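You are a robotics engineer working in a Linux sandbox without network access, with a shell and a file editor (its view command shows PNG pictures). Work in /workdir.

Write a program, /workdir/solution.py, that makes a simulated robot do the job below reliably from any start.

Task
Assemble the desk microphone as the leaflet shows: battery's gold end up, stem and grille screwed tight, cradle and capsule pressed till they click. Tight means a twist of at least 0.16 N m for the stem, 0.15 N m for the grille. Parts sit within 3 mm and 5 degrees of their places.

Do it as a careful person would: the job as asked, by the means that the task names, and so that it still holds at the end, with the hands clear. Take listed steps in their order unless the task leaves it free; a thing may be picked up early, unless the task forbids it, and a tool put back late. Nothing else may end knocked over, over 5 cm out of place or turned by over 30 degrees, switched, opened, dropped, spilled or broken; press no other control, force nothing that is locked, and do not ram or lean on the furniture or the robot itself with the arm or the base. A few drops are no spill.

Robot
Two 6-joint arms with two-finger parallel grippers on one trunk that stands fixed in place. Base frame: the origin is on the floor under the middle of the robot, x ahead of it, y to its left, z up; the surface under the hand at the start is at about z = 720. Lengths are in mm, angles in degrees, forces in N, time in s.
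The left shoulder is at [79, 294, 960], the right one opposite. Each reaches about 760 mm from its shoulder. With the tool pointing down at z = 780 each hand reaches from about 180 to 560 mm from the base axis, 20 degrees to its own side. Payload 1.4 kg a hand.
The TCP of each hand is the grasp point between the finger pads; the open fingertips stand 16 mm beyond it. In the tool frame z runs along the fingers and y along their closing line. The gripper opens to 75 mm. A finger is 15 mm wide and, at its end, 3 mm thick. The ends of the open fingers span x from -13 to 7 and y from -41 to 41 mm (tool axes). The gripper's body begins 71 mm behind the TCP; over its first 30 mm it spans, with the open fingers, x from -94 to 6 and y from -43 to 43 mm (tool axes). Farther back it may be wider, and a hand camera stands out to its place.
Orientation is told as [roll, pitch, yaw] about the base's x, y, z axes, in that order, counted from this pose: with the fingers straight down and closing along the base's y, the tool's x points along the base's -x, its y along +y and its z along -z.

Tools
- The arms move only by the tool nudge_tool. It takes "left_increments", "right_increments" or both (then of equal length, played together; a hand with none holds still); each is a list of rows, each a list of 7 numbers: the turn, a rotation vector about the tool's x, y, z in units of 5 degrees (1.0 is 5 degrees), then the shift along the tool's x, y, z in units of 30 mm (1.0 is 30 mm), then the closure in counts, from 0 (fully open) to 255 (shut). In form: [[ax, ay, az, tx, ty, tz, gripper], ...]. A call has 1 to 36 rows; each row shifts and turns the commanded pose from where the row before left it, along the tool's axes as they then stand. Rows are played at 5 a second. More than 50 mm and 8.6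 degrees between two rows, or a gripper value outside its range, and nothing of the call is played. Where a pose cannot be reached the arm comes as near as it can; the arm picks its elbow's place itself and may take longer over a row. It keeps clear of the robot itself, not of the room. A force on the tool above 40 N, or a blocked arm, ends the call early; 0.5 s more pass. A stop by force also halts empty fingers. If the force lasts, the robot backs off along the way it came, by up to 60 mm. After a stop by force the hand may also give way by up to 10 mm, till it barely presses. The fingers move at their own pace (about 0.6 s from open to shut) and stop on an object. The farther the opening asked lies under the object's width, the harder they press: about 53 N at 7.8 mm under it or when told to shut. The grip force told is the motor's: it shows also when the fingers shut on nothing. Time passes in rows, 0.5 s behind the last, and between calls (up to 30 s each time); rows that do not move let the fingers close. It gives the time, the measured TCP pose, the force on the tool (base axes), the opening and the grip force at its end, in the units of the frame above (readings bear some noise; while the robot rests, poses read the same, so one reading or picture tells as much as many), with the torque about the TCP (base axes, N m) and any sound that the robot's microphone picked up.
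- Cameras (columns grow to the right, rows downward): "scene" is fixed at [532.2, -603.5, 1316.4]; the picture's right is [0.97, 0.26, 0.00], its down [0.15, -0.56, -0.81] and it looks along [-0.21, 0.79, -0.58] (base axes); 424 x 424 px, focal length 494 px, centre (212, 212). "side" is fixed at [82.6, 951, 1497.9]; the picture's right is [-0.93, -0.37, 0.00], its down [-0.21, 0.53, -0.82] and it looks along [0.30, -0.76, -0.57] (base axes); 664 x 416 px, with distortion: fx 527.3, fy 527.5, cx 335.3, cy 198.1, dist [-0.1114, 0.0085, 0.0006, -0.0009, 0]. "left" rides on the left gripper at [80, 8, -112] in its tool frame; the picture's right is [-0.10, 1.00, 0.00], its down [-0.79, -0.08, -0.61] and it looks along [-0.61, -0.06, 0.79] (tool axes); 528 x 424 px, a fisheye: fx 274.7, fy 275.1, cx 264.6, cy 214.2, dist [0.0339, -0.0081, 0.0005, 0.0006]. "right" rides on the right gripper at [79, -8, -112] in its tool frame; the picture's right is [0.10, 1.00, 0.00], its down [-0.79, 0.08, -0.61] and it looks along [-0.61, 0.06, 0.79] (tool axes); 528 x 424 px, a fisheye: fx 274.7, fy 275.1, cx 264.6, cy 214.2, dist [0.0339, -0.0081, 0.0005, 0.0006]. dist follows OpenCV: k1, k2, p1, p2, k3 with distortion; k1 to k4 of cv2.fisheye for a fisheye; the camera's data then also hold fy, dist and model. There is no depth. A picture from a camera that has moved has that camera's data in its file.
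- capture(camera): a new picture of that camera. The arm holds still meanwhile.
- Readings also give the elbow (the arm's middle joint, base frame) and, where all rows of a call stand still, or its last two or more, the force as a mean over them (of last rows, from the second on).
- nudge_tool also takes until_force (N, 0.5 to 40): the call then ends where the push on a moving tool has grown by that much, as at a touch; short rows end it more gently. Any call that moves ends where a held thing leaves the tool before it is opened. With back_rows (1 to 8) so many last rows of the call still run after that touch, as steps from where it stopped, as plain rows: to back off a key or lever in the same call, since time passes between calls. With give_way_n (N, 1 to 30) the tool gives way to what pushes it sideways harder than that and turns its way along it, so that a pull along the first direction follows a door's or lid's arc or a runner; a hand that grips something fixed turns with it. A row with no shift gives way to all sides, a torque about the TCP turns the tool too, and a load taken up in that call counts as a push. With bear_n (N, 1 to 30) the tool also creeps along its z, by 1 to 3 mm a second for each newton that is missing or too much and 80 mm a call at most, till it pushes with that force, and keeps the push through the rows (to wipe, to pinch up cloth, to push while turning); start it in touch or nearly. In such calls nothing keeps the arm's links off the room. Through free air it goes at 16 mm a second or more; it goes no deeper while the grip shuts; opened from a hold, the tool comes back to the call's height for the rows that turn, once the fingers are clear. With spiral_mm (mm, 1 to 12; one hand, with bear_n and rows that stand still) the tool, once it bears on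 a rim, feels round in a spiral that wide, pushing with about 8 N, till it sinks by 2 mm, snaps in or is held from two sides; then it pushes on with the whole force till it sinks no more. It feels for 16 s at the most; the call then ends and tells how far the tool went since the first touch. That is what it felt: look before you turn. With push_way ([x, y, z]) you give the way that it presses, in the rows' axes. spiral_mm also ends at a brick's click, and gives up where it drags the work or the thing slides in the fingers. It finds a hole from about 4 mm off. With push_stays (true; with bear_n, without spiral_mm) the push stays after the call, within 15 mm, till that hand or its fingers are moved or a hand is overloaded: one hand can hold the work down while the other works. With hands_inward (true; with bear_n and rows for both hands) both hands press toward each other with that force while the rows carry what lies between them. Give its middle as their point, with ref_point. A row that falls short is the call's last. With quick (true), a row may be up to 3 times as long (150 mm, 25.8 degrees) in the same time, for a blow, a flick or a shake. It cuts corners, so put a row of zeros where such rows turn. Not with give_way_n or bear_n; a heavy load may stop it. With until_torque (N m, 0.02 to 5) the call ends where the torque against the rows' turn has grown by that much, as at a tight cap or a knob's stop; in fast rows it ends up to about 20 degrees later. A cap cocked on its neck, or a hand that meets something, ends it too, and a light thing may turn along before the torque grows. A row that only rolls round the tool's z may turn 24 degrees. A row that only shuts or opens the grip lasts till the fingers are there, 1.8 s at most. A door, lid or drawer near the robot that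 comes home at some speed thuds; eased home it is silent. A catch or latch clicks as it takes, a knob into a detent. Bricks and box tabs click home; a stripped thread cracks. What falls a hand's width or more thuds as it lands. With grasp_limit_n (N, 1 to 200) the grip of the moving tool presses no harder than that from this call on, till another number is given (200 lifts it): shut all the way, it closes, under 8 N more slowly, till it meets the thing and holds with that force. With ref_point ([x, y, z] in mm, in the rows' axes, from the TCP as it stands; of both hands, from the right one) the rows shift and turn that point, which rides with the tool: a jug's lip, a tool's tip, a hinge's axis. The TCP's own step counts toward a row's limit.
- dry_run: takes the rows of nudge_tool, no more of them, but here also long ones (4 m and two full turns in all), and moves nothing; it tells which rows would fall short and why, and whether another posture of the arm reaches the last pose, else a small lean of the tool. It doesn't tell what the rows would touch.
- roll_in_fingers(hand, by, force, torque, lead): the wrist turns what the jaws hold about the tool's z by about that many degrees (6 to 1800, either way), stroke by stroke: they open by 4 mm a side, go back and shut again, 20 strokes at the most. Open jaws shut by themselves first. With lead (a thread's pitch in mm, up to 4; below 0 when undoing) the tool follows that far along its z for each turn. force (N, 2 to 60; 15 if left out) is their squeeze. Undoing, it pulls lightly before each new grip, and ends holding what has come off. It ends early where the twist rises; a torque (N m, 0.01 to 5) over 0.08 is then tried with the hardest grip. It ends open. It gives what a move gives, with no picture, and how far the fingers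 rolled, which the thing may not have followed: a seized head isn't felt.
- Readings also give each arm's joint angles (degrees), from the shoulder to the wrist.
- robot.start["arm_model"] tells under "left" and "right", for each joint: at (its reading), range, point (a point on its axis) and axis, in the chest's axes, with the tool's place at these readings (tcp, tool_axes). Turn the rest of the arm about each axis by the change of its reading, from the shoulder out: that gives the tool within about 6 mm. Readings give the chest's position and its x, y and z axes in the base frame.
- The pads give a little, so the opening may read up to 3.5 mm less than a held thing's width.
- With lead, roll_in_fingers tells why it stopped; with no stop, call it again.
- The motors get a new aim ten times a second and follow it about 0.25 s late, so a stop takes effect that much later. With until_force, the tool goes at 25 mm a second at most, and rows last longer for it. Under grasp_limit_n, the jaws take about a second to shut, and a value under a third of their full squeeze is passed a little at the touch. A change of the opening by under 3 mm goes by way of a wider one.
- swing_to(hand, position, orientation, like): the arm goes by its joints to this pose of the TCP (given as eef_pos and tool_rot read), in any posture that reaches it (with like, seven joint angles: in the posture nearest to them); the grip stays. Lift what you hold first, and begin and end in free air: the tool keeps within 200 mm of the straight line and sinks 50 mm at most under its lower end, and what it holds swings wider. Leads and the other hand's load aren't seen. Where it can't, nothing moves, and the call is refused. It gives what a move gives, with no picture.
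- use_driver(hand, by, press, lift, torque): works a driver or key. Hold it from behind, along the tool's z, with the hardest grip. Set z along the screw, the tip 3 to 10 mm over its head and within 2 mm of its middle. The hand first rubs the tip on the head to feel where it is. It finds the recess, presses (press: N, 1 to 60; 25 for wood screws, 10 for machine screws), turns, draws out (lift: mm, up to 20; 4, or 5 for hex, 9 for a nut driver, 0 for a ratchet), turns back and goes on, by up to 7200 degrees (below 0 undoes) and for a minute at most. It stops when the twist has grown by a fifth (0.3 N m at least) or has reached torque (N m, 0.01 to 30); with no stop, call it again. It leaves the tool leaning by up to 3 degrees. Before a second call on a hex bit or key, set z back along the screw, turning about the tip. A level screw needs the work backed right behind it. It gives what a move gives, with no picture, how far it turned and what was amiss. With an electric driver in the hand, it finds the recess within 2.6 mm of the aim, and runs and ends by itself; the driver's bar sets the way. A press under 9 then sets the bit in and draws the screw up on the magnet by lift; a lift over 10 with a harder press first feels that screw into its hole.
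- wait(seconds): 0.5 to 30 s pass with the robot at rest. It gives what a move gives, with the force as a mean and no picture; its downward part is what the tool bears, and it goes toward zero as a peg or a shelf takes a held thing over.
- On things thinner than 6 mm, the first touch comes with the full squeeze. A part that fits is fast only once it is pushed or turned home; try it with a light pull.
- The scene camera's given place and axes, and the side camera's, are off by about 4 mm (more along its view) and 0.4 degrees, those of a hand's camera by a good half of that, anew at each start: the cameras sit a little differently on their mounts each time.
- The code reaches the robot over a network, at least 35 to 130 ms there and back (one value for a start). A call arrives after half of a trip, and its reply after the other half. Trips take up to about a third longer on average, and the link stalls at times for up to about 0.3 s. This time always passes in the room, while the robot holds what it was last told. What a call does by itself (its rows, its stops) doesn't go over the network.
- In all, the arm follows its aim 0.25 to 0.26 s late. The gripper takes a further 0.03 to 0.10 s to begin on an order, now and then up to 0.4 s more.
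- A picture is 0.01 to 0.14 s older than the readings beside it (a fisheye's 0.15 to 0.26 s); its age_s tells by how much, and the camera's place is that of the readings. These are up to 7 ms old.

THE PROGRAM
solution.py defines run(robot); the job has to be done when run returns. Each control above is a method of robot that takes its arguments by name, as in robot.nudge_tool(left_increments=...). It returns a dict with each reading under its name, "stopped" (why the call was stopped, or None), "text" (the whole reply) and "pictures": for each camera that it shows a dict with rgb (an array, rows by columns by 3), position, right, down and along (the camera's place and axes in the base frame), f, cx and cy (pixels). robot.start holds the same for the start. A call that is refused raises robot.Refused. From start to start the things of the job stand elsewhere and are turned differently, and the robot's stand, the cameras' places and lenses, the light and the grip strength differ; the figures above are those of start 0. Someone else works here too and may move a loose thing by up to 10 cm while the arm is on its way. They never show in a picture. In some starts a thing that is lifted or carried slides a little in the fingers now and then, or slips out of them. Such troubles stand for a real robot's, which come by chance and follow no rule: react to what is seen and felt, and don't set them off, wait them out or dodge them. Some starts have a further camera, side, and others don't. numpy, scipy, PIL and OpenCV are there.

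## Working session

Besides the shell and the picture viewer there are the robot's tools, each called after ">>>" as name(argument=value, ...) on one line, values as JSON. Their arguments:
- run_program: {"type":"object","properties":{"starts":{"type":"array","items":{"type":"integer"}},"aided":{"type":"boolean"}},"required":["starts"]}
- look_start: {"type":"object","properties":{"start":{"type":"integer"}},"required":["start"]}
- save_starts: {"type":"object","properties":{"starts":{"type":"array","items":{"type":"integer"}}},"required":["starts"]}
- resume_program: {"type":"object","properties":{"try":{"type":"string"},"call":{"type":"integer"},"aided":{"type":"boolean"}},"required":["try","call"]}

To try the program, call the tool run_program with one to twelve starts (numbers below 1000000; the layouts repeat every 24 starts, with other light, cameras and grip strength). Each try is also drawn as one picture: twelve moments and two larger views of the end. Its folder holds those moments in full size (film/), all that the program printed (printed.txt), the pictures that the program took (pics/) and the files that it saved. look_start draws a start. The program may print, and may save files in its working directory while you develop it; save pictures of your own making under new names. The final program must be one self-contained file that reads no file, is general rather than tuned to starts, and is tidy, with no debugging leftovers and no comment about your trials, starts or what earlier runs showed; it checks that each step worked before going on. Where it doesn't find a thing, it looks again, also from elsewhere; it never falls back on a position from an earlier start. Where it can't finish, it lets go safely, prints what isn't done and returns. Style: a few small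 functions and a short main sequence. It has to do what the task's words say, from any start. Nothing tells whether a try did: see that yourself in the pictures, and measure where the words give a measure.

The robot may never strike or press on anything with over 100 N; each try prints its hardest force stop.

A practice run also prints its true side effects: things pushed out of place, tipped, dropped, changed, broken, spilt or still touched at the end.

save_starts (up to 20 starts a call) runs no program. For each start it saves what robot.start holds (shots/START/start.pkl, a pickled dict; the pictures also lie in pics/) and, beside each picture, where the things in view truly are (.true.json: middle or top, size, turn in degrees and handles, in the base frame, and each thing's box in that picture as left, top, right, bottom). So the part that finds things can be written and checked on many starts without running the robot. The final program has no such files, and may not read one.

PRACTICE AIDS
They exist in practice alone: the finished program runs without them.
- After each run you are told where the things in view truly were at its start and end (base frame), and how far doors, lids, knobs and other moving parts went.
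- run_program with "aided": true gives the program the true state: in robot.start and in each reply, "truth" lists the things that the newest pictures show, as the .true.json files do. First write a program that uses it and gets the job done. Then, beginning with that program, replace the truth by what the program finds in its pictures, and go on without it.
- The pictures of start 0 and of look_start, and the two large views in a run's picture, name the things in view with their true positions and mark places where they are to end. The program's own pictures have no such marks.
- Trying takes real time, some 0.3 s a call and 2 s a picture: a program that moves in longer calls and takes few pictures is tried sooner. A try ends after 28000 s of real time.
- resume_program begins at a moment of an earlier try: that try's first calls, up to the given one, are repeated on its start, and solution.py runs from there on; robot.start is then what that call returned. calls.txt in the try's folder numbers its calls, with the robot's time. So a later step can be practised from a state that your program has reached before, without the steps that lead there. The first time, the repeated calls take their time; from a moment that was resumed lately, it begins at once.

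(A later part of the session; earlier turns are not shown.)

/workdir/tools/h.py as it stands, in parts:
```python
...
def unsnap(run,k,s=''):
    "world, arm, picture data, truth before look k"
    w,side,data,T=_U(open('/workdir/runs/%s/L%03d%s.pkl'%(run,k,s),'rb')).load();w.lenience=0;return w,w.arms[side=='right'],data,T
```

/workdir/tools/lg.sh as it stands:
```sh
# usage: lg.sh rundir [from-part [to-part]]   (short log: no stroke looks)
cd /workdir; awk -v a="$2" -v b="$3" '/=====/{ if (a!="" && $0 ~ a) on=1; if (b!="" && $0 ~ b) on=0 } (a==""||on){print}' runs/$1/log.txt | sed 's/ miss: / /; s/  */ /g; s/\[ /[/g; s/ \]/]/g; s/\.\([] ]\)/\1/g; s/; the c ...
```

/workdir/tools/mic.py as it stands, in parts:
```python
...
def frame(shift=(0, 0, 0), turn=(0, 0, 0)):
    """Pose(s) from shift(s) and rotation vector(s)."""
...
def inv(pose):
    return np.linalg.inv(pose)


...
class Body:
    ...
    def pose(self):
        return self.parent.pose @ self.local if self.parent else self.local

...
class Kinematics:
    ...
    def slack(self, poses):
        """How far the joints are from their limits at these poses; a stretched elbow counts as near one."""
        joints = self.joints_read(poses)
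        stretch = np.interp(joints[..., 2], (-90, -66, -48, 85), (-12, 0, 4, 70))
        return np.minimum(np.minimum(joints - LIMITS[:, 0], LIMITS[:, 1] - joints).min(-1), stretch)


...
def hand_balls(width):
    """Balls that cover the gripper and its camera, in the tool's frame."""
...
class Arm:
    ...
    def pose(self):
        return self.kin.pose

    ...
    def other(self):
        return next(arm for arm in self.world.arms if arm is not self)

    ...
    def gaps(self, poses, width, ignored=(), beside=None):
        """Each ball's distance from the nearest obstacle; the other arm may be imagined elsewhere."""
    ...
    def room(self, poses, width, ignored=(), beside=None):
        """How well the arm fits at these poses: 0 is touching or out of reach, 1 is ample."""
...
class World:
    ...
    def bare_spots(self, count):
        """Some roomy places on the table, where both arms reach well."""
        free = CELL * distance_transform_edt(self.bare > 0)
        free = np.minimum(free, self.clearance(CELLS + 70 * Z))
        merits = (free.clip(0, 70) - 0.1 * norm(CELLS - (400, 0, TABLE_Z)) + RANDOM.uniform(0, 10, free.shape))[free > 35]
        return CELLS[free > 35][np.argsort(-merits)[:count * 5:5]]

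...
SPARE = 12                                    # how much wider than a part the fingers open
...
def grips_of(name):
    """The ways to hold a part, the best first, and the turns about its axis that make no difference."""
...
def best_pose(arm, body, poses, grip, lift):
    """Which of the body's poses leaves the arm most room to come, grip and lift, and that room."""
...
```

>>> run_program(starts=[96,97,98,99,100,101,103,105,106,107,108,110], aided=true)

```text
start 96: the program ran to its end; ended at 1239 s after 876 calls; force stops 0; side effects: none; picture: runs/058_start96/film.png
truly, at the start (base frame, mm): cast foot middle [370.0, 20.0, 735.0], turned 9.0 degrees; microphone body middle [522.0, 40.0, 755.0], turned 146.0 degrees; battery middle [473.0, 147.0, 745.0], turned 119.0 degrees; foam sleeve middle [474.0, -64.0, 736.0], turned 23.0 degrees; pop shield middle [500.0, 141.0, 812.0], turned -90.0 degrees; stem middle [526.0, -87.0, 744.0], turned -177.0 degrees; shock cradle middle [357.0, 226.0, 740.0], turned -133.0 degrees; capsule middle [379.0, -123.0, 736.0], turned 34.0 degrees; grille middle [539.0, -176.0, 743.0], turned -158.0 degrees; camera bracket middle [400.0, 377.0, 725.0], turned -94.0 degrees; link plug middle [510.0, 315.0, 740.0], turned -90.0 degrees; lock pin middle [514.0, 380.0, 727.0], turned -90.0 degrees; lock pin middle [514.0, 435.0, 727.0], turned -90.0 degrees; thumb nut middle [361.0, 510.0, 733.0], turned -90.0 degrees; leaflet middle [654.0, 26.0, 867.0], turned -90.0 degrees
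truly, at the end (base frame, mm): cast foot middle [369.0, 20.0, 735.0], turned 10.0 degrees; microphone body middle [367.0, 31.0, 827.0], turned -95.0 degrees; battery middle [367.0, 31.0, 850.0], turned 163.0 degrees; foam sleeve middle [367.0, 31.0, 878.0], turned 127.0 degrees; pop shield middle [376.0, -26.0, 812.0], turned 10.0 degrees; stem middle [367.0, 31.0, 762.0], turned -152.0 degrees; shock cradle middle [367.0, 31.0, 795.0], turned 138.0 degrees; capsule middle [367.0, 31.0, 872.0], turned 126.0 degrees; grille middle [367.0, 31.0, 877.0], turned -31.0 degrees; thumb nut middle [361.0, 510.0, 733.0], turned -90.0 degrees; camera bracket middle [400.0, 377.0, 725.0], turned -94.0 degrees; lock pin middle [514.0, 435.0, 727.0], turned -90.0 degrees; lock pin middle [514.0, 380.0, 727.0], turned -90.0 degrees; link plug middle [510.0, 315.0, 740.0], turned -90.0 degrees

start 97: the program ran to its end; ended at 866 s after 608 calls; force stops 0; side effects: mic foam is still touched; picture: runs/058_start97/film.png
truly, at the start (base frame, mm): cast foot middle [543.0, 82.0, 735.0], turned -41.0 degrees; microphone body middle [414.0, 32.0, 755.0], turned -85.0 degrees; battery middle [456.0, -56.0, 745.0], turned -84.0 degrees; foam sleeve middle [730.0, -31.0, 736.0], turned -95.0 degrees; pop shield middle [431.0, 206.0, 812.0], turned -45.0 degrees; stem middle [406.0, 113.0, 744.0], turned 105.0 degrees; shock cradle middle [312.0, 143.0, 740.0], turned 151.0 degrees; capsule middle [562.0, -21.0, 736.0], turned 38.0 degrees; grille middle [631.0, -71.0, 743.0], turned 46.0 degrees; link plug middle [315.0, 336.0, 740.0], turned -45.0 degrees; camera bracket middle [193.0, 302.0, 725.0], turned -49.0 degrees; lock pin middle [272.0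, 385.0, 727.0], turned -45.0 degrees; leaflet middle [642.0, 232.0, 867.0], turned -45.0 degrees; lock pin middle [233.0, 424.0, 727.0], turned -45.0 degrees
truly, at the end (base frame, mm): cast foot middle [545.0, 82.0, 735.0], turned -42.0 degrees; microphone body middle [553.0, 90.0, 827.0], turned -53.0 degrees; battery middle [552.0, 90.0, 850.0], turned -60.0 degrees; foam sleeve middle [731.0, -30.0, 760.0], turned -95.0 degrees; pop shield middle [431.0, 206.0, 812.0], turned -45.0 degrees; stem middle [553.0, 90.0, 762.0], turned 124.0 degrees; shock cradle middle [553.0, 90.0, 795.0], turned -145.0 degrees; capsule middle [553.0, 90.0, 872.0], turned 24.0 degrees; grille middle [631.0, -71.0, 743.0], turned 46.0 degrees; leaflet middle [254.0, 621.0, 867.0], turned -45.0 degrees; link plug middle [315.0, 336.0, 740.0], turned -45.0 degrees; leaflet middle [642.0, 232.0, 867.0], turned -45.0 degrees; camera bracket middle [193.0, 302.0, 725.0], turned -49.0 degrees; padded finger middle [2.0, 681.0, 758.0], turned -45.0 degrees

start 98: the program ran to its end; ended at 1351 s after 919 calls; force stops 0; side effects: none; picture: runs/058_start98/film.png
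truly, at the start (base frame, mm): cast foot middle [497.0, -1.0, 735.0], turned -73.0 degrees; microphone body middle [489.0, -136.0, 755.0], turned 68.0 degrees; battery middle [512.0, 155.0, 745.0], turned 122.0 degrees; foam sleeve middle [608.0, -117.0, 736.0], turned 104.0 degrees; pop shield middle [550.0, 141.0, 812.0], turned -90.0 degrees; stem middle [621.0, 105.0, 744.0], turned -16.0 degrees; shock cradle middle [421.0, 200.0, 740.0], turned 3.0 degrees; capsule middle [471.0, 102.0, 736.0], turned -112.0 degrees; grille middle [531.0, -211.0, 743.0], turned 154.0 degrees; camera bracket middle [450.0, 377.0, 725.0], turned -94.0 degrees; link plug middle [560.0, 315.0, 740.0], turned -90.0 degrees; lock pin middle [564.0, 380.0, 727.0], turned -90.0 degrees
truly, at the end (base frame, mm): cast foot middle [497.0, 1.0, 735.0], turned -74.0 degrees; microphone body middle [508.0, 3.0, 827.0], turned -131.0 degrees; battery middle [509.0, 3.0, 850.0], turned -121.0 degrees; foam sleeve middle [508.0, 4.0, 878.0], turned -75.0 degrees; pop shield middle [453.0, -12.0, 812.0], turned -72.0 degrees; stem middle [508.0, 4.0, 762.0], turned 25.0 degrees; shock cradle middle [508.0, 4.0, 795.0], turned -18.0 degrees; capsule middle [508.0, 3.0, 872.0], turned 19.0 degrees; grille middle [508.0, 3.0, 877.0], turned -35.0 degrees; thumb nut middle [411.0, 510.0, 733.0], turned -90.0 degrees; camera bracket middle [450.0, 377.0, 725.0], turned -94.0 degrees; lock pin middle [564.0, 380.0, 727.0], turned -90.0 degrees; lock pin middle [564.0, 435.0, 727.0], turned -90.0 degrees; link plug middle [560.0, 315.0, 740.0], turned -90.0 degrees

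start 99: the program ran to its end; ended at 1162 s after 798 calls; force stops 0; side effects: none; picture: runs/058_start99/film.png
truly, at the start (base frame, mm): cast foot middle [321.0, 85.0, 735.0], turned -125.0 degrees; microphone body middle [466.0, 136.0, 755.0], turned 37.0 degrees; battery middle [468.0, 0.0, 745.0], turned -169.0 degrees; foam sleeve middle [450.0, 266.0, 736.0], turned 176.0 degrees; pop shield middle [400.0, 241.0, 812.0], turned -90.0 degrees; stem middle [473.0, 55.0, 744.0], turned 79.0 degrees; shock cradle middle [276.0, 302.0, 740.0], turned -101.0 degrees; capsule middle [435.0, -55.0, 736.0], turned -72.0 degrees; grille middle [274.0, -56.0, 743.0], turned -167.0 degrees; link plug middle [410.0, 415.0, 740.0], turned -90.0 degrees; camera bracket middle [300.0, 477.0, 725.0], turned -94.0 degrees; lock pin middle [414.0, 480.0, 727.0], turned -90.0 degrees; leaflet middle [573.0, 79.0, 867.0], turned -90.0 degrees; lock pin middle [414.0, 535.0, 727.0], turned -90.0 degrees; thumb nut middle [261.0, 610.0, 733.0], turned -90.0 degrees
truly, at the end (base frame, mm): cast foot middle [322.0, 85.0, 735.0], turned -124.0 degrees; microphone body middle [331.0, 78.0, 827.0], turned -99.0 degrees; battery middle [331.0, 78.0, 850.0], turned -92.0 degrees; foam sleeve middle [331.0, 78.0, 878.0], turned 45.0 degrees; pop shield middle [283.0, 111.0, 812.0], turned -125.0 degrees; stem middle [331.0, 78.0, 762.0], turned 15.0 degrees; shock cradle middle [331.0, 78.0, 795.0], turned 140.0 degrees; capsule middle [331.0, 78.0, 872.0], turned 101.0 degrees; grille middle [331.0, 78.0, 877.0], turned 42.0 degrees; camera bracket middle [300.0, 477.0, 725.0], turned -94.0 degrees; link plug middle [410.0, 415.0, 740.0], turned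 -90.0 degrees; lock pin middle [414.0, 480.0, 727.0], turned -90.0 degrees; thumb nut middle [261.0, 610.0, 733.0], turned -90.0 degrees; lock pin middle [414.0, 535.0, 727.0], turned -90.0 degrees; leaflet middle [569.0, 660.0, 867.0], turned -90.0 degrees

start 100: the program ran to its end; ended at 1479 s after 930 calls; force stops 0; side effects: none; picture: runs/058_start100/film.png
truly, at the start (base frame, mm): cast foot middle [352.0, -30.0, 735.0], turned -29.0 degrees; microphone body middle [305.0, -222.0, 755.0], turned 81.0 degrees; battery middle [456.0, -8.0, 745.0], turned 108.0 degrees; foam sleeve middle [476.0, -273.0, 736.0], turned 2.0 degrees; pop shield middle [450.0, 91.0, 812.0], turned -90.0 degrees; stem middle [491.0, -60.0, 744.0], turned -70.0 degrees; shock cradle middle [321.0, 153.0, 740.0], turned -48.0 degrees; capsule middle [390.0, -240.0, 736.0], turned -17.0 degrees; grille middle [476.0, -125.0, 743.0], turned -2.0 degrees; link plug middle [460.0, 265.0, 740.0], turned -90.0 degrees; camera bracket middle [350.0, 327.0, 725.0], turned -94.0 degrees; lock pin middle [464.0, 330.0, 727.0], turned -90.0 degrees; leaflet middle [619.0, -40.0, 867.0], turned -90.0 degrees; lock pin middle [464.0, 385.0, 727.0], turned -90.0 degrees; thumb nut middle [311.0, 460.0, 733.0], turned -90.0 degrees
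truly, at the end (base frame, mm): cast foot middle [352.0, -29.0, 735.0], turned -29.0 degrees; microphone body middle [357.0, -19.0, 827.0], turned -164.0 degrees; battery middle [357.0, -19.0, 850.0], turned -137.0 degrees; foam sleeve middle [358.0, -19.0, 878.0], turned 104.0 degrees; pop shield middle [329.0, -70.0, 812.0], turned -30.0 degrees; stem middle [357.0, -19.0, 762.0], turned 147.0 degrees; shock cradle middle [357.0, -19.0, 795.0], turned -13.0 degrees; capsule middle [357.0, -19.0, 872.0], turned 79.0 degrees; grille middle [357.0, -19.0, 877.0], turned 110.0 degrees; thumb nut middle [311.0, 460.0, 733.0], turned -90.0 degrees; camera bracket middle [350.0, 327.0, 725.0], turned -94.0 degrees; lock pin middle [464.0, 385.0, 727.0], turned -90.0 degrees; lock pin middle [464.0, 330.0, 727.0], turned -90.0 degrees; link plug middle [460.0, 265.0, 740.0], turned -90.0 degrees; spacer plate middle [321.0, 700.0, 726.0], turned -87.0 degrees; leaflet middle [619.0, 510.0, 867.0], turned -90.0 degrees

start 101: the program ran to its end; ended at 1214 s after 825 calls; force stops 0; side effects: none; picture: runs/058_start101/film.png
truly, at the start (base frame, mm): cast foot middle [313.0, 4.0, 735.0], turned -112.0 degrees; microphone body middle [462.0, -228.0, 755.0], turned -68.0 degrees; battery middle [273.0, -134.0, 745.0], turned 119.0 degrees; foam sleeve middle [327.0, -157.0, 736.0], turned -22.0 degrees; pop shield middle [350.0, 141.0, 812.0], turned -90.0 degrees; stem middle [279.0, 244.0, 744.0], turned 115.0 degrees; shock cradle middle [217.0, 137.0, 740.0], turned 171.0 degrees; capsule middle [206.0, 210.0, 736.0], turned -26.0 degrees; grille middle [192.0, -81.0, 743.0], turned -68.0 degrees; leaflet middle [501.0, 77.0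, 867.0], turned -90.0 degrees; link plug middle [360.0, 315.0, 740.0], turned -90.0 degrees; lock pin middle [364.0, 380.0, 727.0], turned -90.0 degrees; camera bracket middle [250.0, 377.0, 725.0], turned -94.0 degrees; lock pin middle [364.0, 435.0, 727.0], turned -90.0 degrees; thumb nut middle [211.0, 510.0, 733.0], turned -90.0 degrees; leaflet middle [519.0, 560.0, 867.0], turned -90.0 degrees
truly, at the end (base frame, mm): cast foot middle [313.0, 4.0, 735.0], turned -112.0 degrees; microphone body middle [323.0, 0.0, 827.0], turned 83.0 degrees; battery middle [323.0, 0.0, 850.0], turned -76.0 degrees; pop shield middle [270.0, 21.0, 812.0], turned -111.0 degrees; stem middle [324.0, -1.0, 762.0], turned -98.0 degrees; shock cradle middle [324.0, -1.0, 795.0], turned 83.0 degrees; capsule middle [323.0, 0.0, 872.0], turned 56.0 degrees; grille middle [323.0, 0.0, 877.0], turned -162.0 degrees; camera bracket middle [250.0, 377.0, 725.0], turned -94.0 degrees; thumb nut middle [211.0, 510.0, 733.0], turned -90.0 degrees; lock pin middle [364.0, 380.0, 727.0], turned -90.0 degrees; lock pin middle [364.0, 435.0, 727.0], turned -90.0 degrees; link plug middle [360.0, 315.0, 740.0], turned -90.0 degrees; leaflet middle [519.0, 560.0, 867.0], turned -90.0 degrees; gripper body middle [303.0, 750.0, 753.0], turned -92.0 degrees; spacer plate middle [221.0, 750.0, 726.0], turned -87.0 degrees

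start 103: the program ran to its end; ended at 1160 s after 789 calls; force stops 0; side effects: none; picture: runs/058_start103/film.png
truly, at the start (base frame, mm): cast foot middle [377.0, -58.0, 735.0], turned 75.0 degrees; microphone body middle [317.0, -217.0, 755.0], turned 174.0 degrees; battery middle [513.0, -189.0, 745.0], turned -162.0 degrees; foam sleeve middle [506.0, -272.0, 736.0], turned -179.0 degrees; pop shield middle [450.0, 91.0, 812.0], turned -90.0 degrees; stem middle [317.0, 44.0, 744.0], turned -148.0 degrees; shock cradle middle [330.0, 150.0, 740.0], turned -120.0 degrees; capsule middle [514.0, -107.0, 736.0], turned -11.0 degrees; grille middle [442.0, -254.0, 743.0], turned -159.0 degrees; link plug middle [460.0, 265.0, 740.0], turned -90.0 degrees; camera bracket middle [350.0, 327.0, 725.0], turned -94.0 degrees; lock pin middle [464.0, 330.0, 727.0], turned -90.0 degrees; leaflet middle [619.0, -40.0, 867.0], turned -90.0 degrees; lock pin middle [464.0, 385.0, 727.0], turned -90.0 degrees; thumb nut middle [311.0, 460.0, 733.0], turned -90.0 degrees
truly, at the end (base frame, mm): cast foot middle [376.0, -59.0, 735.0], turned 76.0 degrees; microphone body middle [364.0, -57.0, 827.0], turned 36.0 degrees; battery middle [364.0, -56.0, 850.0], turned -94.0 degrees; foam sleeve middle [364.0, -56.0, 878.0], turned 90.0 degrees; pop shield middle [421.0, -70.0, 812.0], turned -104.0 degrees; stem middle [364.0, -56.0, 762.0], turned 154.0 degrees; shock cradle middle [364.0, -56.0, 795.0], turned 41.0 degrees; capsule middle [364.0, -57.0, 872.0], turned -108.0 degrees; grille middle [364.0, -57.0, 877.0], turned 123.0 degrees; thumb nut middle [311.0, 460.0, 733.0], turned -90.0 degrees; camera bracket middle [350.0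, 327.0, 725.0], turned -94.0 degrees; lock pin middle [464.0, 385.0, 727.0], turned -90.0 degrees; lock pin middle [464.0, 330.0, 727.0], turned -90.0 degrees; link plug middle [460.0, 265.0, 740.0], turned -90.0 degrees; spacer plate middle [321.0, 700.0, 726.0], turned -87.0 degrees; gripper body middle [403.0, 700.0, 753.0], turned -92.0 degrees

start 105: the program ran to its end; ended at 1224 s after 855 calls; force stops 0; side effects: none; picture: runs/058_start105/film.png
truly, at the start (base frame, mm): cast foot middle [456.0, -80.0, 735.0], turned 119.0 degrees; microphone body middle [367.0, -228.0, 755.0], turned -82.0 degrees; battery middle [478.0, 51.0, 745.0], turned 138.0 degrees; foam sleeve middle [332.0, -37.0, 736.0], turned 123.0 degrees; pop shield middle [450.0, 41.0, 812.0], turned -90.0 degrees; stem middle [520.0, 226.0, 744.0], turned -85.0 degrees; shock cradle middle [351.0, 105.0, 740.0], turned -51.0 degrees; capsule middle [358.0, -350.0, 736.0], turned -179.0 degrees; grille middle [317.0, -137.0, 743.0], turned -49.0 degrees; thumb nut middle [311.0, 410.0, 733.0], turned -90.0 degrees; leaflet middle [617.0, -130.0, 867.0], turned -90.0 degrees; spacer plate middle [321.0, 650.0, 726.0], turned -87.0 degrees; camera bracket middle [350.0, 277.0, 725.0], turned -94.0 degrees; gripper body middle [403.0, 650.0, 753.0], turned -92.0 degrees; lock pin middle [464.0, 335.0, 727.0], turned -90.0 degrees; lock pin middle [464.0, 280.0, 727.0], turned -90.0 degrees
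truly, at the end (base frame, mm): cast foot middle [455.0, -79.0, 735.0], turned 119.0 degrees; microphone body middle [445.0, -84.0, 827.0], turned 131.0 degrees; battery middle [446.0, -84.0, 850.0], turned -177.0 degrees; foam sleeve middle [446.0, -84.0, 878.0], turned 41.0 degrees; pop shield middle [496.0, -56.0, 812.0], turned -61.0 degrees; stem middle [445.0, -85.0, 762.0], turned -127.0 degrees; shock cradle middle [445.0, -85.0, 795.0], turned -82.0 degrees; capsule middle [445.0, -84.0, 872.0], turned 126.0 degrees; grille middle [445.0, -84.0, 877.0], turned -144.0 degrees; thumb nut middle [311.0, 410.0, 733.0], turned -90.0 degrees; camera bracket middle [350.0, 277.0, 725.0], turned -94.0 degrees; lock pin middle [464.0, 335.0, 727.0], turned -90.0 degrees; lock pin middle [464.0, 280.0, 727.0], turned -90.0 degrees; spacer plate middle [321.0, 650.0, 726.0], turned -87.0 degrees; gripper body middle [403.0, 650.0, 753.0], turned -92.0 degrees; link plug middle [460.0, 215.0, 740.0], turned -90.0 degrees

start 106: the program ran to its end; ended at 1365 s after 971 calls; force stops 0; side effects: none; picture: runs/058_start106/film.png
truly, at the start (base frame, mm): cast foot middle [534.0, 60.0, 735.0], turned -167.0 degrees; microphone body middle [496.0, -113.0, 755.0], turned 140.0 degrees; battery middle [393.0, 71.0, 745.0], turned -72.0 degrees; foam sleeve middle [422.0, -197.0, 736.0], turned -152.0 degrees; pop shield middle [550.0, 191.0, 812.0], turned -90.0 degrees; stem middle [423.0, 179.0, 744.0], turned -167.0 degrees; shock cradle middle [419.0, 9.0, 740.0], turned -160.0 degrees; capsule middle [384.0, 117.0, 736.0], turned 130.0 degrees; grille middle [605.0, -122.0, 743.0], turned -55.0 degrees; camera bracket middle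 [450.0, 427.0, 725.0], turned -94.0 degrees; link plug middle [560.0, 365.0, 740.0], turned -90.0 degrees; leaflet middle [723.0, 15.0, 867.0], turned -90.0 degrees; lock pin middle [564.0, 430.0, 727.0], turned -90.0 degrees
truly, at the end (base frame, mm): cast foot middle [536.0, 63.0, 735.0], turned -171.0 degrees; microphone body middle [538.0, 51.0, 827.0], turned -116.0 degrees; battery middle [538.0, 51.0, 850.0], turned 20.0 degrees; foam sleeve middle [537.0, 51.0, 878.0], turned -26.0 degrees; pop shield middle [529.0, 108.0, 812.0], turned -171.0 degrees; stem middle [538.0, 51.0, 762.0], turned -178.0 degrees; shock cradle middle [538.0, 51.0, 795.0], turned -150.0 degrees; capsule middle [538.0, 51.0, 872.0], turned -140.0 degrees; grille middle [538.0, 51.0, 877.0], turned 42.0 degrees; thumb nut middle [411.0, 560.0, 733.0], turned -90.0 degrees; camera bracket middle [450.0, 427.0, 725.0], turned -94.0 degrees; link plug middle [560.0, 365.0, 740.0], turned -90.0 degrees; lock pin middle [564.0, 430.0, 727.0], turned -90.0 degrees; lock pin middle [564.0, 485.0, 727.0], turned -90.0 degrees

start 107: the program ran to its end; ended at 1382 s after 937 calls; force stops 0; side effects: none; picture: runs/058_start107/film.png
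truly, at the start (base frame, mm): cast foot middle [462.0, 12.0, 735.0], turned 146.0 degrees; microphone body middle [491.0, -116.0, 755.0], turned 119.0 degrees; battery middle [424.0, 150.0, 745.0], turned 63.0 degrees; foam sleeve middle [416.0, -241.0, 736.0], turned -128.0 degrees; pop shield middle [550.0, 141.0, 812.0], turned -90.0 degrees; stem middle [433.0, 241.0, 744.0], turned -133.0 degrees; shock cradle middle [599.0, 55.0, 740.0], turned -132.0 degrees; capsule middle [610.0, -159.0, 736.0], turned 113.0 degrees; grille middle [494.0, -199.0, 743.0], turned 174.0 degrees; camera bracket middle [450.0, 377.0, 725.0], turned -94.0 degrees; link plug middle [560.0, 315.0, 740.0], turned -90.0 degrees; lock pin middle [564.0, 380.0, 727.0], turned -90.0 degrees
truly, at the end (base frame, mm): cast foot middle [459.0, 9.0, 735.0], turned 145.0 degrees; microphone body middle [453.0, 1.0, 827.0], turned 131.0 degrees; battery middle [453.0, 0.0, 850.0], turned 43.0 degrees; foam sleeve middle [453.0, 0.0, 878.0], turned -92.0 degrees; pop shield middle [486.0, 48.0, 812.0], turned -35.0 degrees; stem middle [453.0, 0.0, 762.0], turned -72.0 degrees; shock cradle middle [453.0, 0.0, 795.0], turned -136.0 degrees; capsule middle [453.0, 1.0, 872.0], turned 140.0 degrees; grille middle [453.0, 1.0, 877.0], turned -179.0 degrees; thumb nut middle [411.0, 510.0, 733.0], turned -90.0 degrees; camera bracket middle [450.0, 377.0, 725.0], turned -94.0 degrees; lock pin middle [564.0, 435.0, 727.0], turned -90.0 degrees; lock pin middle [564.0, 380.0, 727.0], turned -90.0 degrees; link plug middle [560.0, 315.0, 740.0], turned -90.0 degrees

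start 108: the program ran to its end; ended at 1270 s after 890 calls; force stops 0; side effects: none; picture: runs/058_start108/film.png
truly, at the start (base frame, mm): cast foot middle [504.0, 130.0, 735.0], turned 6.0 degrees; microphone body middle [467.0, -108.0, 755.0], turned -27.0 degrees; battery middle [362.0, 102.0, 745.0], turned -107.0 degrees; foam sleeve middle [366.0, 246.0, 736.0], turned -67.0 degrees; pop shield middle [500.0, 241.0, 812.0], turned -90.0 degrees; stem middle [370.0, 340.0, 744.0], turned 153.0 degrees; shock cradle middle [602.0, 356.0, 740.0], turned 145.0 degrees; capsule middle [471.0, 5.0, 736.0], turned 60.0 degrees; grille middle [535.0, 9.0, 743.0], turned 105.0 degrees; camera bracket middle [400.0, 477.0, 725.0], turned -94.0 degrees; link plug middle [510.0, 415.0, 740.0], turned -90.0 degrees; lock pin middle [514.0, 480.0, 727.0], turned -90.0 degrees; thumb nut middle [361.0, 610.0, 733.0], turned -90.0 degrees; lock pin middle [514.0, 535.0, 727.0], turned -90.0 degrees; leaflet middle [654.0, 74.0, 867.0], turned -89.0 degrees
truly, at the end (base frame, mm): cast foot middle [504.0, 132.0, 735.0], turned 6.0 degrees; microphone body middle [503.0, 143.0, 827.0], turned 2.0 degrees; battery middle [503.0, 143.0, 850.0], turned -106.0 degrees; foam sleeve middle [503.0, 143.0, 878.0], turned -89.0 degrees; pop shield middle [509.0, 85.0, 812.0], turned 7.0 degrees; stem middle [502.0, 143.0, 762.0], turned 19.0 degrees; shock cradle middle [502.0, 143.0, 795.0], turned 137.0 degrees; capsule middle [503.0, 143.0, 872.0], turned 54.0 degrees; grille middle [503.0, 143.0, 877.0], turned 101.0 degrees; camera bracket middle [400.0, 477.0, 725.0], turned -94.0 degrees; thumb nut middle [361.0, 610.0, 733.0], turned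 -90.0 degrees; link plug middle [510.0, 415.0, 740.0], turned -90.0 degrees; lock pin middle [514.0, 480.0, 727.0], turned -90.0 degrees; lock pin middle [514.0, 535.0, 727.0], turned -90.0 degrees

start 110: the program ran to its end; ended at 1225 s after 843 calls; force stops 1, the hardest at 40 N; side effects: none; picture: runs/058_start110/film.png
truly, at the start (base frame, mm): cast foot middle [264.0, 20.0, 735.0], turned 93.0 degrees; microphone body middle [218.0, -212.0, 755.0], turned 150.0 degrees; battery middle [332.0, -161.0, 745.0], turned -168.0 degrees; foam sleeve middle [413.0, -223.0, 736.0], turned -168.0 degrees; pop shield middle [350.0, 141.0, 812.0], turned -90.0 degrees; stem middle [205.0, -101.0, 744.0], turned -130.0 degrees; shock cradle middle [275.0, 235.0, 740.0], turned 69.0 degrees; capsule middle [268.0, 113.0, 736.0], turned -67.0 degrees; grille middle [400.0, 87.0, 743.0], turned 19.0 degrees; leaflet middle [519.0, 10.0, 867.0], turned -90.0 degrees; link plug middle [360.0, 315.0, 740.0], turned -90.0 degrees; camera bracket middle [250.0, 377.0, 725.0], turned -94.0 degrees; lock pin middle [364.0, 380.0, 727.0], turned -90.0 degrees; lock pin middle [364.0, 435.0, 727.0], turned -90.0 degrees; thumb nut middle [211.0, 510.0, 733.0], turned -90.0 degrees
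truly, at the end (base frame, mm): cast foot middle [265.0, 19.0, 735.0], turned 93.0 degrees; microphone body middle [253.0, 19.0, 827.0], turned 68.0 degrees; battery middle [253.0, 19.0, 850.0], turned 125.0 degrees; foam sleeve middle [253.0, 19.0, 878.0], turned -124.0 degrees; pop shield middle [311.0, 22.0, 812.0], turned -87.0 degrees; stem middle [254.0, 19.0, 762.0], turned 179.0 degrees; shock cradle middle [254.0, 19.0, 795.0], turned -83.0 degrees; capsule middle [253.0, 19.0, 872.0], turned 86.0 degrees; grille middle [253.0, 19.0, 877.0], turned -48.0 degrees; camera bracket middle [250.0, 377.0, 725.0], turned -94.0 degrees; lock pin middle [364.0, 380.0, 727.0], turned -90.0 degrees; lock pin middle [364.0, 435.0, 727.0], turned -90.0 degrees; link plug middle [360.0, 315.0, 740.0], turned -90.0 degrees; leaflet middle [519.0, 560.0, 867.0], turned -90.0 degrees
```

```bash
cd /workdir; cat tools/st.sh; sh tools/st.sh $(ls runs | grep ^058) 2>&1 | cut -c1-200
```

```text
# usage: st.sh rundirs...   (troubles and end state)
cd /workdir; for r in "$@"; do echo "## $r"; grep -E '^(stem|cradle|body|battery|capsule|sleeve|grille|shield):|^Stopped|^Not done|^The |^calls|Error|  File|heard: [^s]|END grille-' runs/$r/log.txt | sed 's/; the commanded pose is now the measured one//' | cut -c1-200 | uniq -c | sed 's/^ *1 //; s/  */ /g'; grep '^END' runs/$r/log.txt | grep true | sed 's/END \(...\)[a-z]* true/\1/; s/ yaw.*//; s/  */ /g; s/\[ /[/; s/ \]/]/; s/tilt/t/' | tr '\n' ';'; echo; done
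## 058_start100
 3 cradle: it has slid in the fingers
 2 grille: the right arm has no clear way
The microphone is assembled.
END grille-body 274 stem-foot 176
calls 930 looks 121 real 3099 cpu 174
ste [-0.6 -0.1] z18 t0;cra [-0.6 -0.1] z54 t0;bod [-0.6 -0.1] z71 t0;bat [-0.6 -0.1] z105 t0;cap [-0.6 -0.1] z136 t0;sle [0.4 -0.1] z142 t0;gri [-0.6 -0.1] z133 t0;shi [-0.5 -0.3] z4 t0;
## 058_start101
stem: the stem isn't where it was
body: the fingers don't get round the body
The microphone is assembled.
END grille-body 115 stem-foot 14
calls 825 looks 106 real 2582 cpu 139
ste [0.3 -0.7] z18 t0;cra [0.3 -0.7] z54 t0;bod [-0.7 0.3] z71 t0;bat [-0.7 0.3] z105 t0;cap [-0.7 0.3] z136 t0;sle [-0.7 0.3] z142 t0;gri [-0.7 0.3] z133 t0;shi [0.1 -0.4] z4 t0;
## 058_start103
stem: the stem isn't where it was
The microphone is assembled.
END grille-body 87 stem-foot 78
calls 789 looks 102 real 2471 cpu 135
ste [-0.8 0.2] z18 t0;cra [-0.8 0.2] z54 t0;bod [-0.8 -0.8] z71 t0;bat [-0.8 0.2] z105 t0;cap [-0.8 -0.8] z136 t0;sle [-0.8 0.2] z142 t0;gri [-0.8 -0.8] z133 t0;shi [-0.1 0.2] z4 t0;
## 058_start105
The microphone is assembled.
END grille-body 85 stem-foot 114
calls 855 looks 105 real 2561 cpu 133
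ste [0.1 -0.4] z18 t0;cra [0.1 -0.4] z54 t0;bod [0.1 0.6] z71 t0;bat [1.1 0.6] z105 t0;cap [0.1 0.6] z136 t0;sle [1.1 0.6] z142 t0;gri [0.1 0.6] z133 t0;shi [0.3 0.5] z4 t0;
## 058_start106
The microphone is assembled.
END grille-body 158 stem-foot 353
calls 971 looks 123 real 2803 cpu 141
ste [0.2 -0.6] z18 t0;cra [0.2 -0.6] z54 t0;bod [0.2 -0.6] z71 t0;bat [0.2 -0.6] z105 t0;cap [0.2 -0.6] z136 t0;sle [-0.8 -0.6] z142 t0;gri [0.2 -0.6] z133 t0;shi [0.3 -0.9] z4 t0;
## 058_start107
The microphone is assembled.
END grille-body 50 stem-foot 143
calls 937 looks 118 real 2831 cpu 148
ste [0.6 0.4] z18 t0;cra [0.6 0.4] z54 t0;bod [0.6 1.4] z71 t0;bat [0.6 0.4] z105 t0;cap [0.6 1.4] z136 t0;sle [0.6 0.4] z142 t0;gri [0.6 1.4] z133 t0;shi [0.3 0.9] z4 t0;
## 058_start108
The microphone is assembled.
END grille-body 99 stem-foot 13
calls 890 looks 115 real 2654 cpu 136
ste [-0.8 -0.4] z18 t0;cra [-0.8 -0.4] z54 t0;bod [0.2 -0.4] z71 t0;bat [0.2 -0.4] z105 t0;cap [0.2 -0.4] z136 t0;sle [0.2 -0.4] z142 t0;gri [0.2 -0.4] z133 t0;shi [0.1 -0.8] z4 t0;
## 058_start110
stem: the left arm is kept from going there
stem: stopped in row 1 (left hand): the force on the tool passed its limit at 40 N (the readings are from after the stop)
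The microphone is assembled.
END grille-body 244 stem-foot 86
calls 843 looks 110 real 2561 cpu 148
ste [0.5 0.6] z18 t0;cra [0.5 0.6] z54 t0;bod [-0.5 0.6] z71 t0;bat [-0.5 0.6] z105 t0;cap [-0.5 0.6] z136 t0;sle [-0.5 0.6] z142 t0;gri [-0.5 0.6] z133 t0;shi [-0.4 0.6] z4 t0;
## 058_start96
body: the body isn't where it was
The microphone is assembled.
END grille-body 64 stem-foot 198
calls 876 looks 112 real 2573 cpu 156
ste [-0. -0.3] z18 t0;cra [-0. -0.3] z54 t0;bod [-0. -0.3] z71 t0;bat [-0. -0.3] z105 t0;cap [-0. -0.3] z136 t0;sle [-0. -0.3] z142 t0;gri [-0. -0.3] z133 t0;shi [-1.1 -0.2] z4 t0;
## 058_start97
 12 sleeve: there is no room to set the sleeve down
Stopped: the sleeve can't be fitted
Not done: sleeve, grille, shield
END grille-body 99 stem-foot 166
calls 608 looks 82 real 1692 cpu 101
ste [0.3 -0.5] z18 t0;cra [0.3 -0.5] z54 t0;bod [0.3 -0.5] z71 t0;bat [-0.7 -0.5] z105 t0;cap [0.3 -0.5] z136 t0;sle [178.3 -120.5] z23 t1;gri [78.3 -161.5] z0 t0;shi [-82.9 158.6] z4 t0;
## 058_start98
The microphone is assembled.
END grille-body 96 stem-foot 99
calls 919 looks 118 real 2815 cpu 159
ste [-0.1 -0.2] z18 t0;cra [-0.1 -0.2] z54 t0;bod [-0.1 -1.2] z71 t0;bat [0.9 -1.2] z105 t0;cap [-0.1 -1.2] z136 t0;sle [-0.1 -0.2] z142 t0;gri [-0.1 -1.2] z133 t0;shi [0.7 -0.2] z4 t0;
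## 058_start99
capsule: the capsule isn't where it was
The microphone is assembled.
END grille-body 141 stem-foot 139
calls 798 looks 102 real 2464 cpu 125
ste [-0.5 -0.6] z18 t0;cra [-0.5 -0.6] z54 t0;bod [-0.5 -0.6] z71 t0;bat [-0.5 -0.6] z105 t0;cap [-0.5 -0.6] z136 t0;sle [-0.5 -0.6] z142 t0;gri [-0.5 -0.6] z133 t0;shi [-0.4 -0.] z4 t0;
```

```bash
cd /workdir && W=230 sh tools/lg.sh 058_start97 sleeve
```

```text
585 ===== sleeve t=0 foot [545 82 0 -42 0]
585 plan 0.02 right p60 h20 z35 w35
592 look79 r - miss:foot,gril true [730 -31 0 -95 0] est [732 -34.2 0]
592 search grille known present 0.99 share 0.80 best 0.98 [591.4 -121.1] [631 -71 0 46 0]
597 look80 r - miss:gril true [730 -31 0 -95 0] est [732.1 -34.2 0]
599 look81 r - miss:gril true [730 -31 0 -95 0] est [732.1 -34.2 0]
603 reached r p60 h20 [-0.6 0.2 0.5] [0 0 0.2] push 2.4
604 held w33.8
607 look82 r slide 0.57/0.73 [-5 4 -2] slee 0.56/0.23! miss:gril true [731 -30 23 -95 1] est [733 -34.1 22.9]
sleeve: there is no room to set the sleeve down
sleeve: there is no room to set the sleeve down
sleeve: there is no room to set the sleeve down
sleeve: there is no room to set the sleeve down
sleeve: there is no room to set the sleeve down
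sleeve: there is no room to set the sleeve down
sleeve: there is no room to set the sleeve down
sleeve: there is no room to set the sleeve down
sleeve: there is no room to set the sleeve down
sleeve: there is no room to set the sleeve down
sleeve: there is no room to set the sleeve down
sleeve: there is no room to set the sleeve down
Stopped: the sleeve can't be fitted
right hand: there is no room to set the sleeve down
right hand: there is no room to set the sleeve down
right hand: there is no room to set the sleeve down
Not done: sleeve, grille, shield
END stem true [0.3 -0.5] z18 tilt0 yaw124 | est [-0.1 0.2] z17.8 tilt0
END cradle true [0.3 -0.5] z54 tilt0 yaw-145 | est [-0 0.1] z54.1 tilt1
END body true [0.3 -0.5] z71 tilt0 yaw-53 | est [-0.2 -0.1] z71.0 tilt0
END battery true [-0.7 -0.5] z105 tilt0 yaw-60 | est [-0.2 -0.3] z104.9 tilt0
END capsule true [0.3 -0.5] z136 tilt0 yaw24 | est [-0.1 -0.1] z136.4 tilt1
END sleeve true [178.3 -120.5] z23 tilt1 yaw-95 | est [178 -122.1] z22.9 tilt0
END grille true [78.3 -161.5] z0 tilt0 yaw46 | est [78.4 -160.9] z0.0 tilt0
END shield true [-82.9 158.6] z4 tilt0 yaw-45 | est [-83.3 159.2] z3.7 tilt0
END grille-body 99 stem-foot 166
calls 608 looks 82 real 1692 cpu 101
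```

```bash
cd /workdir && sed -n 60,80p tools/h.py | cut -c1-200; cat > /tmp/t1.py <<'E'
import sys; sys.path.insert(0,'/workdir/tools')
from h import *
w,side,data,truth=unsnap('058_start97',82)
arm=[a for a in w.arms if a.side==side][0];b=arm.held
print(arm.pose[:3,3],arm.kin.joints,arm.grip.cost,inv(b.local)[:3,3])
sp=w.bare_spots(6);print(sp)
grip=arm.grip._replace(local=inv(b.local));turns=grips_of('sleeve')[1]
for s in list(sp)+[np.array([x,y,720.]) for x in (450,550,600,650) for y in (-300,-200,-100)]:
    tools=frame(s)@turns@grip.local
    sl=arm.kin.slack(tools);g=arm.gaps(tools,grip.width+SPARE,[b],(arm.other.rest,75))
    r=arm.room(tools,grip.width+SPARE,[b],(arm.other.rest,75))
    k=np.argmax(np.minimum(sl,g.min(1)))
    print(s,'slack max %.1f'%sl.max(),'best: slack %.1f gap %.1f ball %d'%(sl[k],g[k].min(),g[k].argmin()),'room %.2f'%r.max(),best_pose(arm,b,frame(s)@turns,grip,25))
print(len(hand_balls(40)))
E
tools/py /tmp/t1.py
```

```text
class _U(pickle.Unpickler):
    def persistent_load(s,k): return ALLSH.get(k)
ALLSH={**SHAPES,'f-':FINGERS[-1],'f+':FINGERS[1],'palm':PALM}
def snap(f,o):
    try: _P(open(f,'wb'),protocol=4).dump(o)
    except IndexError: pass
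def unsnap(run,k,s=''):
    "world, arm, picture data, truth before look k"
    w,side,data,T=_U(open('/workdir/runs/%s/L%03d%s.pkl'%(run,k,s),'rb')).load();w.lenience=0;return w,w.arms[side=='right'],data,TTraceback (most recent call last):
  File "/tmp/t1.py", line 4, in <module>
    arm=[a for a in w.arms if a.side==side][0];b=arm.held
        ~~~~~~~~~~~~~~~~~~~~~~~~~~~~~~~~~~~^^^
IndexError: list index out of range
```

```bash
cd /workdir && W=250 sh tools/lg.sh 058_start110 stem cradle | grep -v "look.*stem 0" | tail -32; sed -n '/screw/,/=====/p' runs/058_start110/log.txt | grep -n -B3 -A8 "kept from" | cut -c1-260
```

```text
 32 plan 0.68 right p-35 h5 z28 w26
 47 reached r p-35 h5 [-0 -0.4 0.9] [0.3 -0.1 -0] push -0.2
 48 held w24.8
 56 view p40 h-90 d285 
 83 press p-34 h-46 32.1/3 28.3/0 24.9/3 23.4/2 23.2/3 23.1/2 23.1/5 off [-0.6 1] lag [0.6 -5.1 -11.3]
 83 press p-34 h-46 off [-0.6 1] lag [0.6 -5.1 -11.3]
 92 screw left p0 60..-105 angle 2600
108 reached l p0 h60 [-0.6 0.1 1] [0.1 -0.2 -0.1] push 0.5
114 stroke 165 T[20 10 9] F[0.5 -2.9 5.4] foot [265 19 0 93 0] 
122 stroke 164 T[-1 -2 12] F[-0.6 -1.6 6.3] foot [265 19 0 93 0] 
130 stroke 164 T[20 6 9] F[-0.8 -2.1 6.7] foot [265 19 0 93 0] 
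138 stroke 165 T[1 16 6] F[0.7 -2.9 5.2] foot [265 19 0 93 0] 
146 stroke 165 T[9 16 8] F[-0.2 -2.7 6.1] foot [265 19 0 93 0] 
154 stroke 165 T[-14 4 9] F[0.2 -1.8 6.7] foot [265 19 0 93 0] 
162 stroke 165 T[-2 -3 9] F[-1 -2.2 6.7] foot [265 19 0 93 0] 
 [167] left hand out of reach, approached as far as the arm can: row 13 (row 13: the arm would meet the robot's body; short by 0.0 mm and 4.0 degrees)
stem: the left arm is kept from going there
169 screw left p0 -55..-105 angle 2600
175 search grille known present 1.03 share 0.95 best 1.00 [384.1 87.9] [400 87 0 19 0]
183 reached l p0 h-55 [-0.5 0.1 -0.5] [-0.2 -0.1 0.3] push 0.7
189 stroke 49 T[30 36 9] F[-0.2 -2.9 12.6] foot [265 19 0 93 0] 
 [196] stopped in row 1 (left hand): the force on the tool passed its limit at 40 N (the readings are from after the stop)
stem: stopped in row 1 (left hand): the force on the tool passed its limit at 40 N (the readings are from after the stop)
198 screw left p0 -60..-105 angle 2600
203 search grille known present 1.09 share 0.95 best 1.04 [389 85] [400 87 0 19 0]
213 reached l p1 h-60 [0.2 -0.1 1.4] [-0 -0.5 0.1] push 1.4
219 stroke 44 T[-8 -10 4] F[-0.3 -1.2 7.2] foot [265 19 0 93 0] 
227 stroke 44 T[-13 -1 11] F[-1.2 -0.5 6.8] foot [265 19 0 93 0] 
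 [232] stopped in row 3 (left hand): the torque grew by the amount asked
234 stroke 14 STOP T[-2 12 -8] F[-0.3 0.5 0] foot [265 19 0 93 0] 
 [240] stopped in row 10 (left hand): the torque grew by the amount asked
242 stroke slow 10 STOP T[3 2 5] F[0.4 -0.4 1.5] foot [265 19 0 93 0] 
17-162  stroke  165  T[-2. -3.  9.] F[-1.  -2.2  6.7] foot [265.  19.   0.  93.   0.] 
18-164  look25 l stem 0.46/0.46 miss: true [-0.5  0.6] z19 tilt0 yaw108 | est [0.4 0.2] z17.9 tilt1
19-  [167] left hand out of reach, approached as far as the arm can: row 13 (row 13: the arm would meet the robot's body; short by 0.0 mm and 4.0 degrees)
20:stem: the left arm is kept from going there
21-169 screw left p0 -55..-105 angle 2600
22-175  look26 l stem 0.76/0.84 miss: true [-0.5  0.6] z19 tilt0 yaw30 | est [0.2 0.1] z18.6 tilt0
23-175   search grille known present 1.03 share 0.95 best 1.00 [384.1  87.9] [400.  87.   0.  19.   0.]
24-179  look27 l stem 0.76/0.78 miss: true [-0.5  0.6] z19 tilt0 yaw30 | est [0.1 0.1] z18.6 tilt0
25-183 reached l p0 h-55 [-0.5  0.1 -0.5] [-0.2 -0.1  0.3] push 0.7
26-189  stroke  49  T[30. 36.  9.] F[-0.2 -2.9 12.6] foot [265.  19.   0.  93.   0.] 
27-191  look28 l settle 0.4/0.0 stem 0.67/0.78 miss: true [-0.5  0.6] z19 tilt0 yaw-20 | est [0.  0.1] z18.4 tilt0
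28-  [196] stopped in row 1 (left hand): the force on the tool passed its limit at 40 N (the readings are from after the stop); the commanded pose is now the measured one
```

```bash
cd /workdir && sed -i 's/^w,side,data,truth=/w,arm,data,truth=/; s/^arm=\[a for.*;b=arm.held/b=arm.held/' /tmp/t1.py && tools/py /tmp/t1.py
```

```text
[719.1 -39.  775. ] [ 21.9  84.  -58.1 -85.   -0.6   2.1] 0.8 [-13.8  -5.   32.2]
[[458. -20. 720.]
 [514. -68. 720.]
 [482. -44. 720.]
 [482. -28. 720.]
 [450. -20. 720.]
 [450. -12. 720.]]
[458. -20. 720.] slack max 44.8 best: slack 36.9 gap -0.2 ball 110 room 0.00 (np.int64(3), np.float64(-0.00400678515068004))
[514. -68. 720.] slack max 43.0 best: slack 39.5 gap -0.2 ball 110 room 0.00 (np.int64(2), np.float64(-0.004006785150678146))
[482. -44. 720.] slack max 44.0 best: slack 43.6 gap -0.2 ball 110 room 0.00 (np.int64(2), np.float64(-0.00400678515068004))
[482. -28. 720.] slack max 43.2 best: slack 38.2 gap -0.2 ball 110 room 0.00 (np.int64(3), np.float64(-0.00400678515068004))
[450. -20. 720.] slack max 44.6 best: slack 34.2 gap -0.2 ball 110 room 0.00 (np.int64(3), np.float64(-0.004006785150678146))
[450. -12. 720.] slack max 44.7 best: slack 39.2 gap -0.2 ball 110 room 0.00 (np.int64(3), np.float64(-0.004006785150678146))
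[ 450. -300.  720.] slack max 38.5 best: slack 21.1 gap -0.2 ball 110 room 0.00 (np.int64(68), np.float64(-0.004006785150681935))
[ 450. -200.  720.] slack max 39.7 best: slack 21.4 gap -0.2 ball 110 room 0.00 (np.int64(71), np.float64(-0.00400678515068004))
[ 450. -100.  720.] slack max 44.9 best: slack 29.3 gap -0.2 ball 110 room 0.00 (np.int64(2), np.float64(-0.00400678515068004))
[ 550. -300.  720.] slack max 44.3 best: slack 21.4 gap -0.2 ball 110 room 0.00 (np.int64(68), np.float64(-0.00400678515068004))
[ 550. -200.  720.] slack max 43.6 best: slack 38.7 gap -0.2 ball 110 room 0.00 (np.int64(70), np.float64(-0.00400678515068004))
[ 550. -100.  720.] slack max 41.6 best: slack 41.6 gap -0.2 ball 110 room 0.00 (np.int64(1), np.float64(-0.004006785150681935))
[ 600. -300.  720.] slack max 40.1 best: slack 21.3 gap -0.2 ball 110 room 0.00 (np.int64(68), np.float64(-0.00400678515068004))
[ 600. -200.  720.] slack max 38.8 best: slack 8.3 gap -0.2 ball 110 room 0.00 (np.int64(70), np.float64(-0.004006785150678146))
[ 600. -100.  720.] slack max 34.8 best: slack 33.8 gap -0.2 ball 110 room 0.00 (np.int64(0), np.float64(-0.004006785150681935))
[ 650. -300.  720.] slack max 32.6 best: slack 30.6 gap -0.2 ball 110 room 0.00 (np.int64(68), np.float64(-0.00400678515068004))
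[ 650. -200.  720.] slack max 31.2 best: slack 20.0 gap -0.2 ball 110 room 0.00 (np.int64(70), np.float64(-0.00400678515068004))
[ 650. -100.  720.] slack max 26.9 best: slack 3.0 gap -2.1 ball 27 room 0.00 (np.int64(58), np.float64(0.0))
112
```

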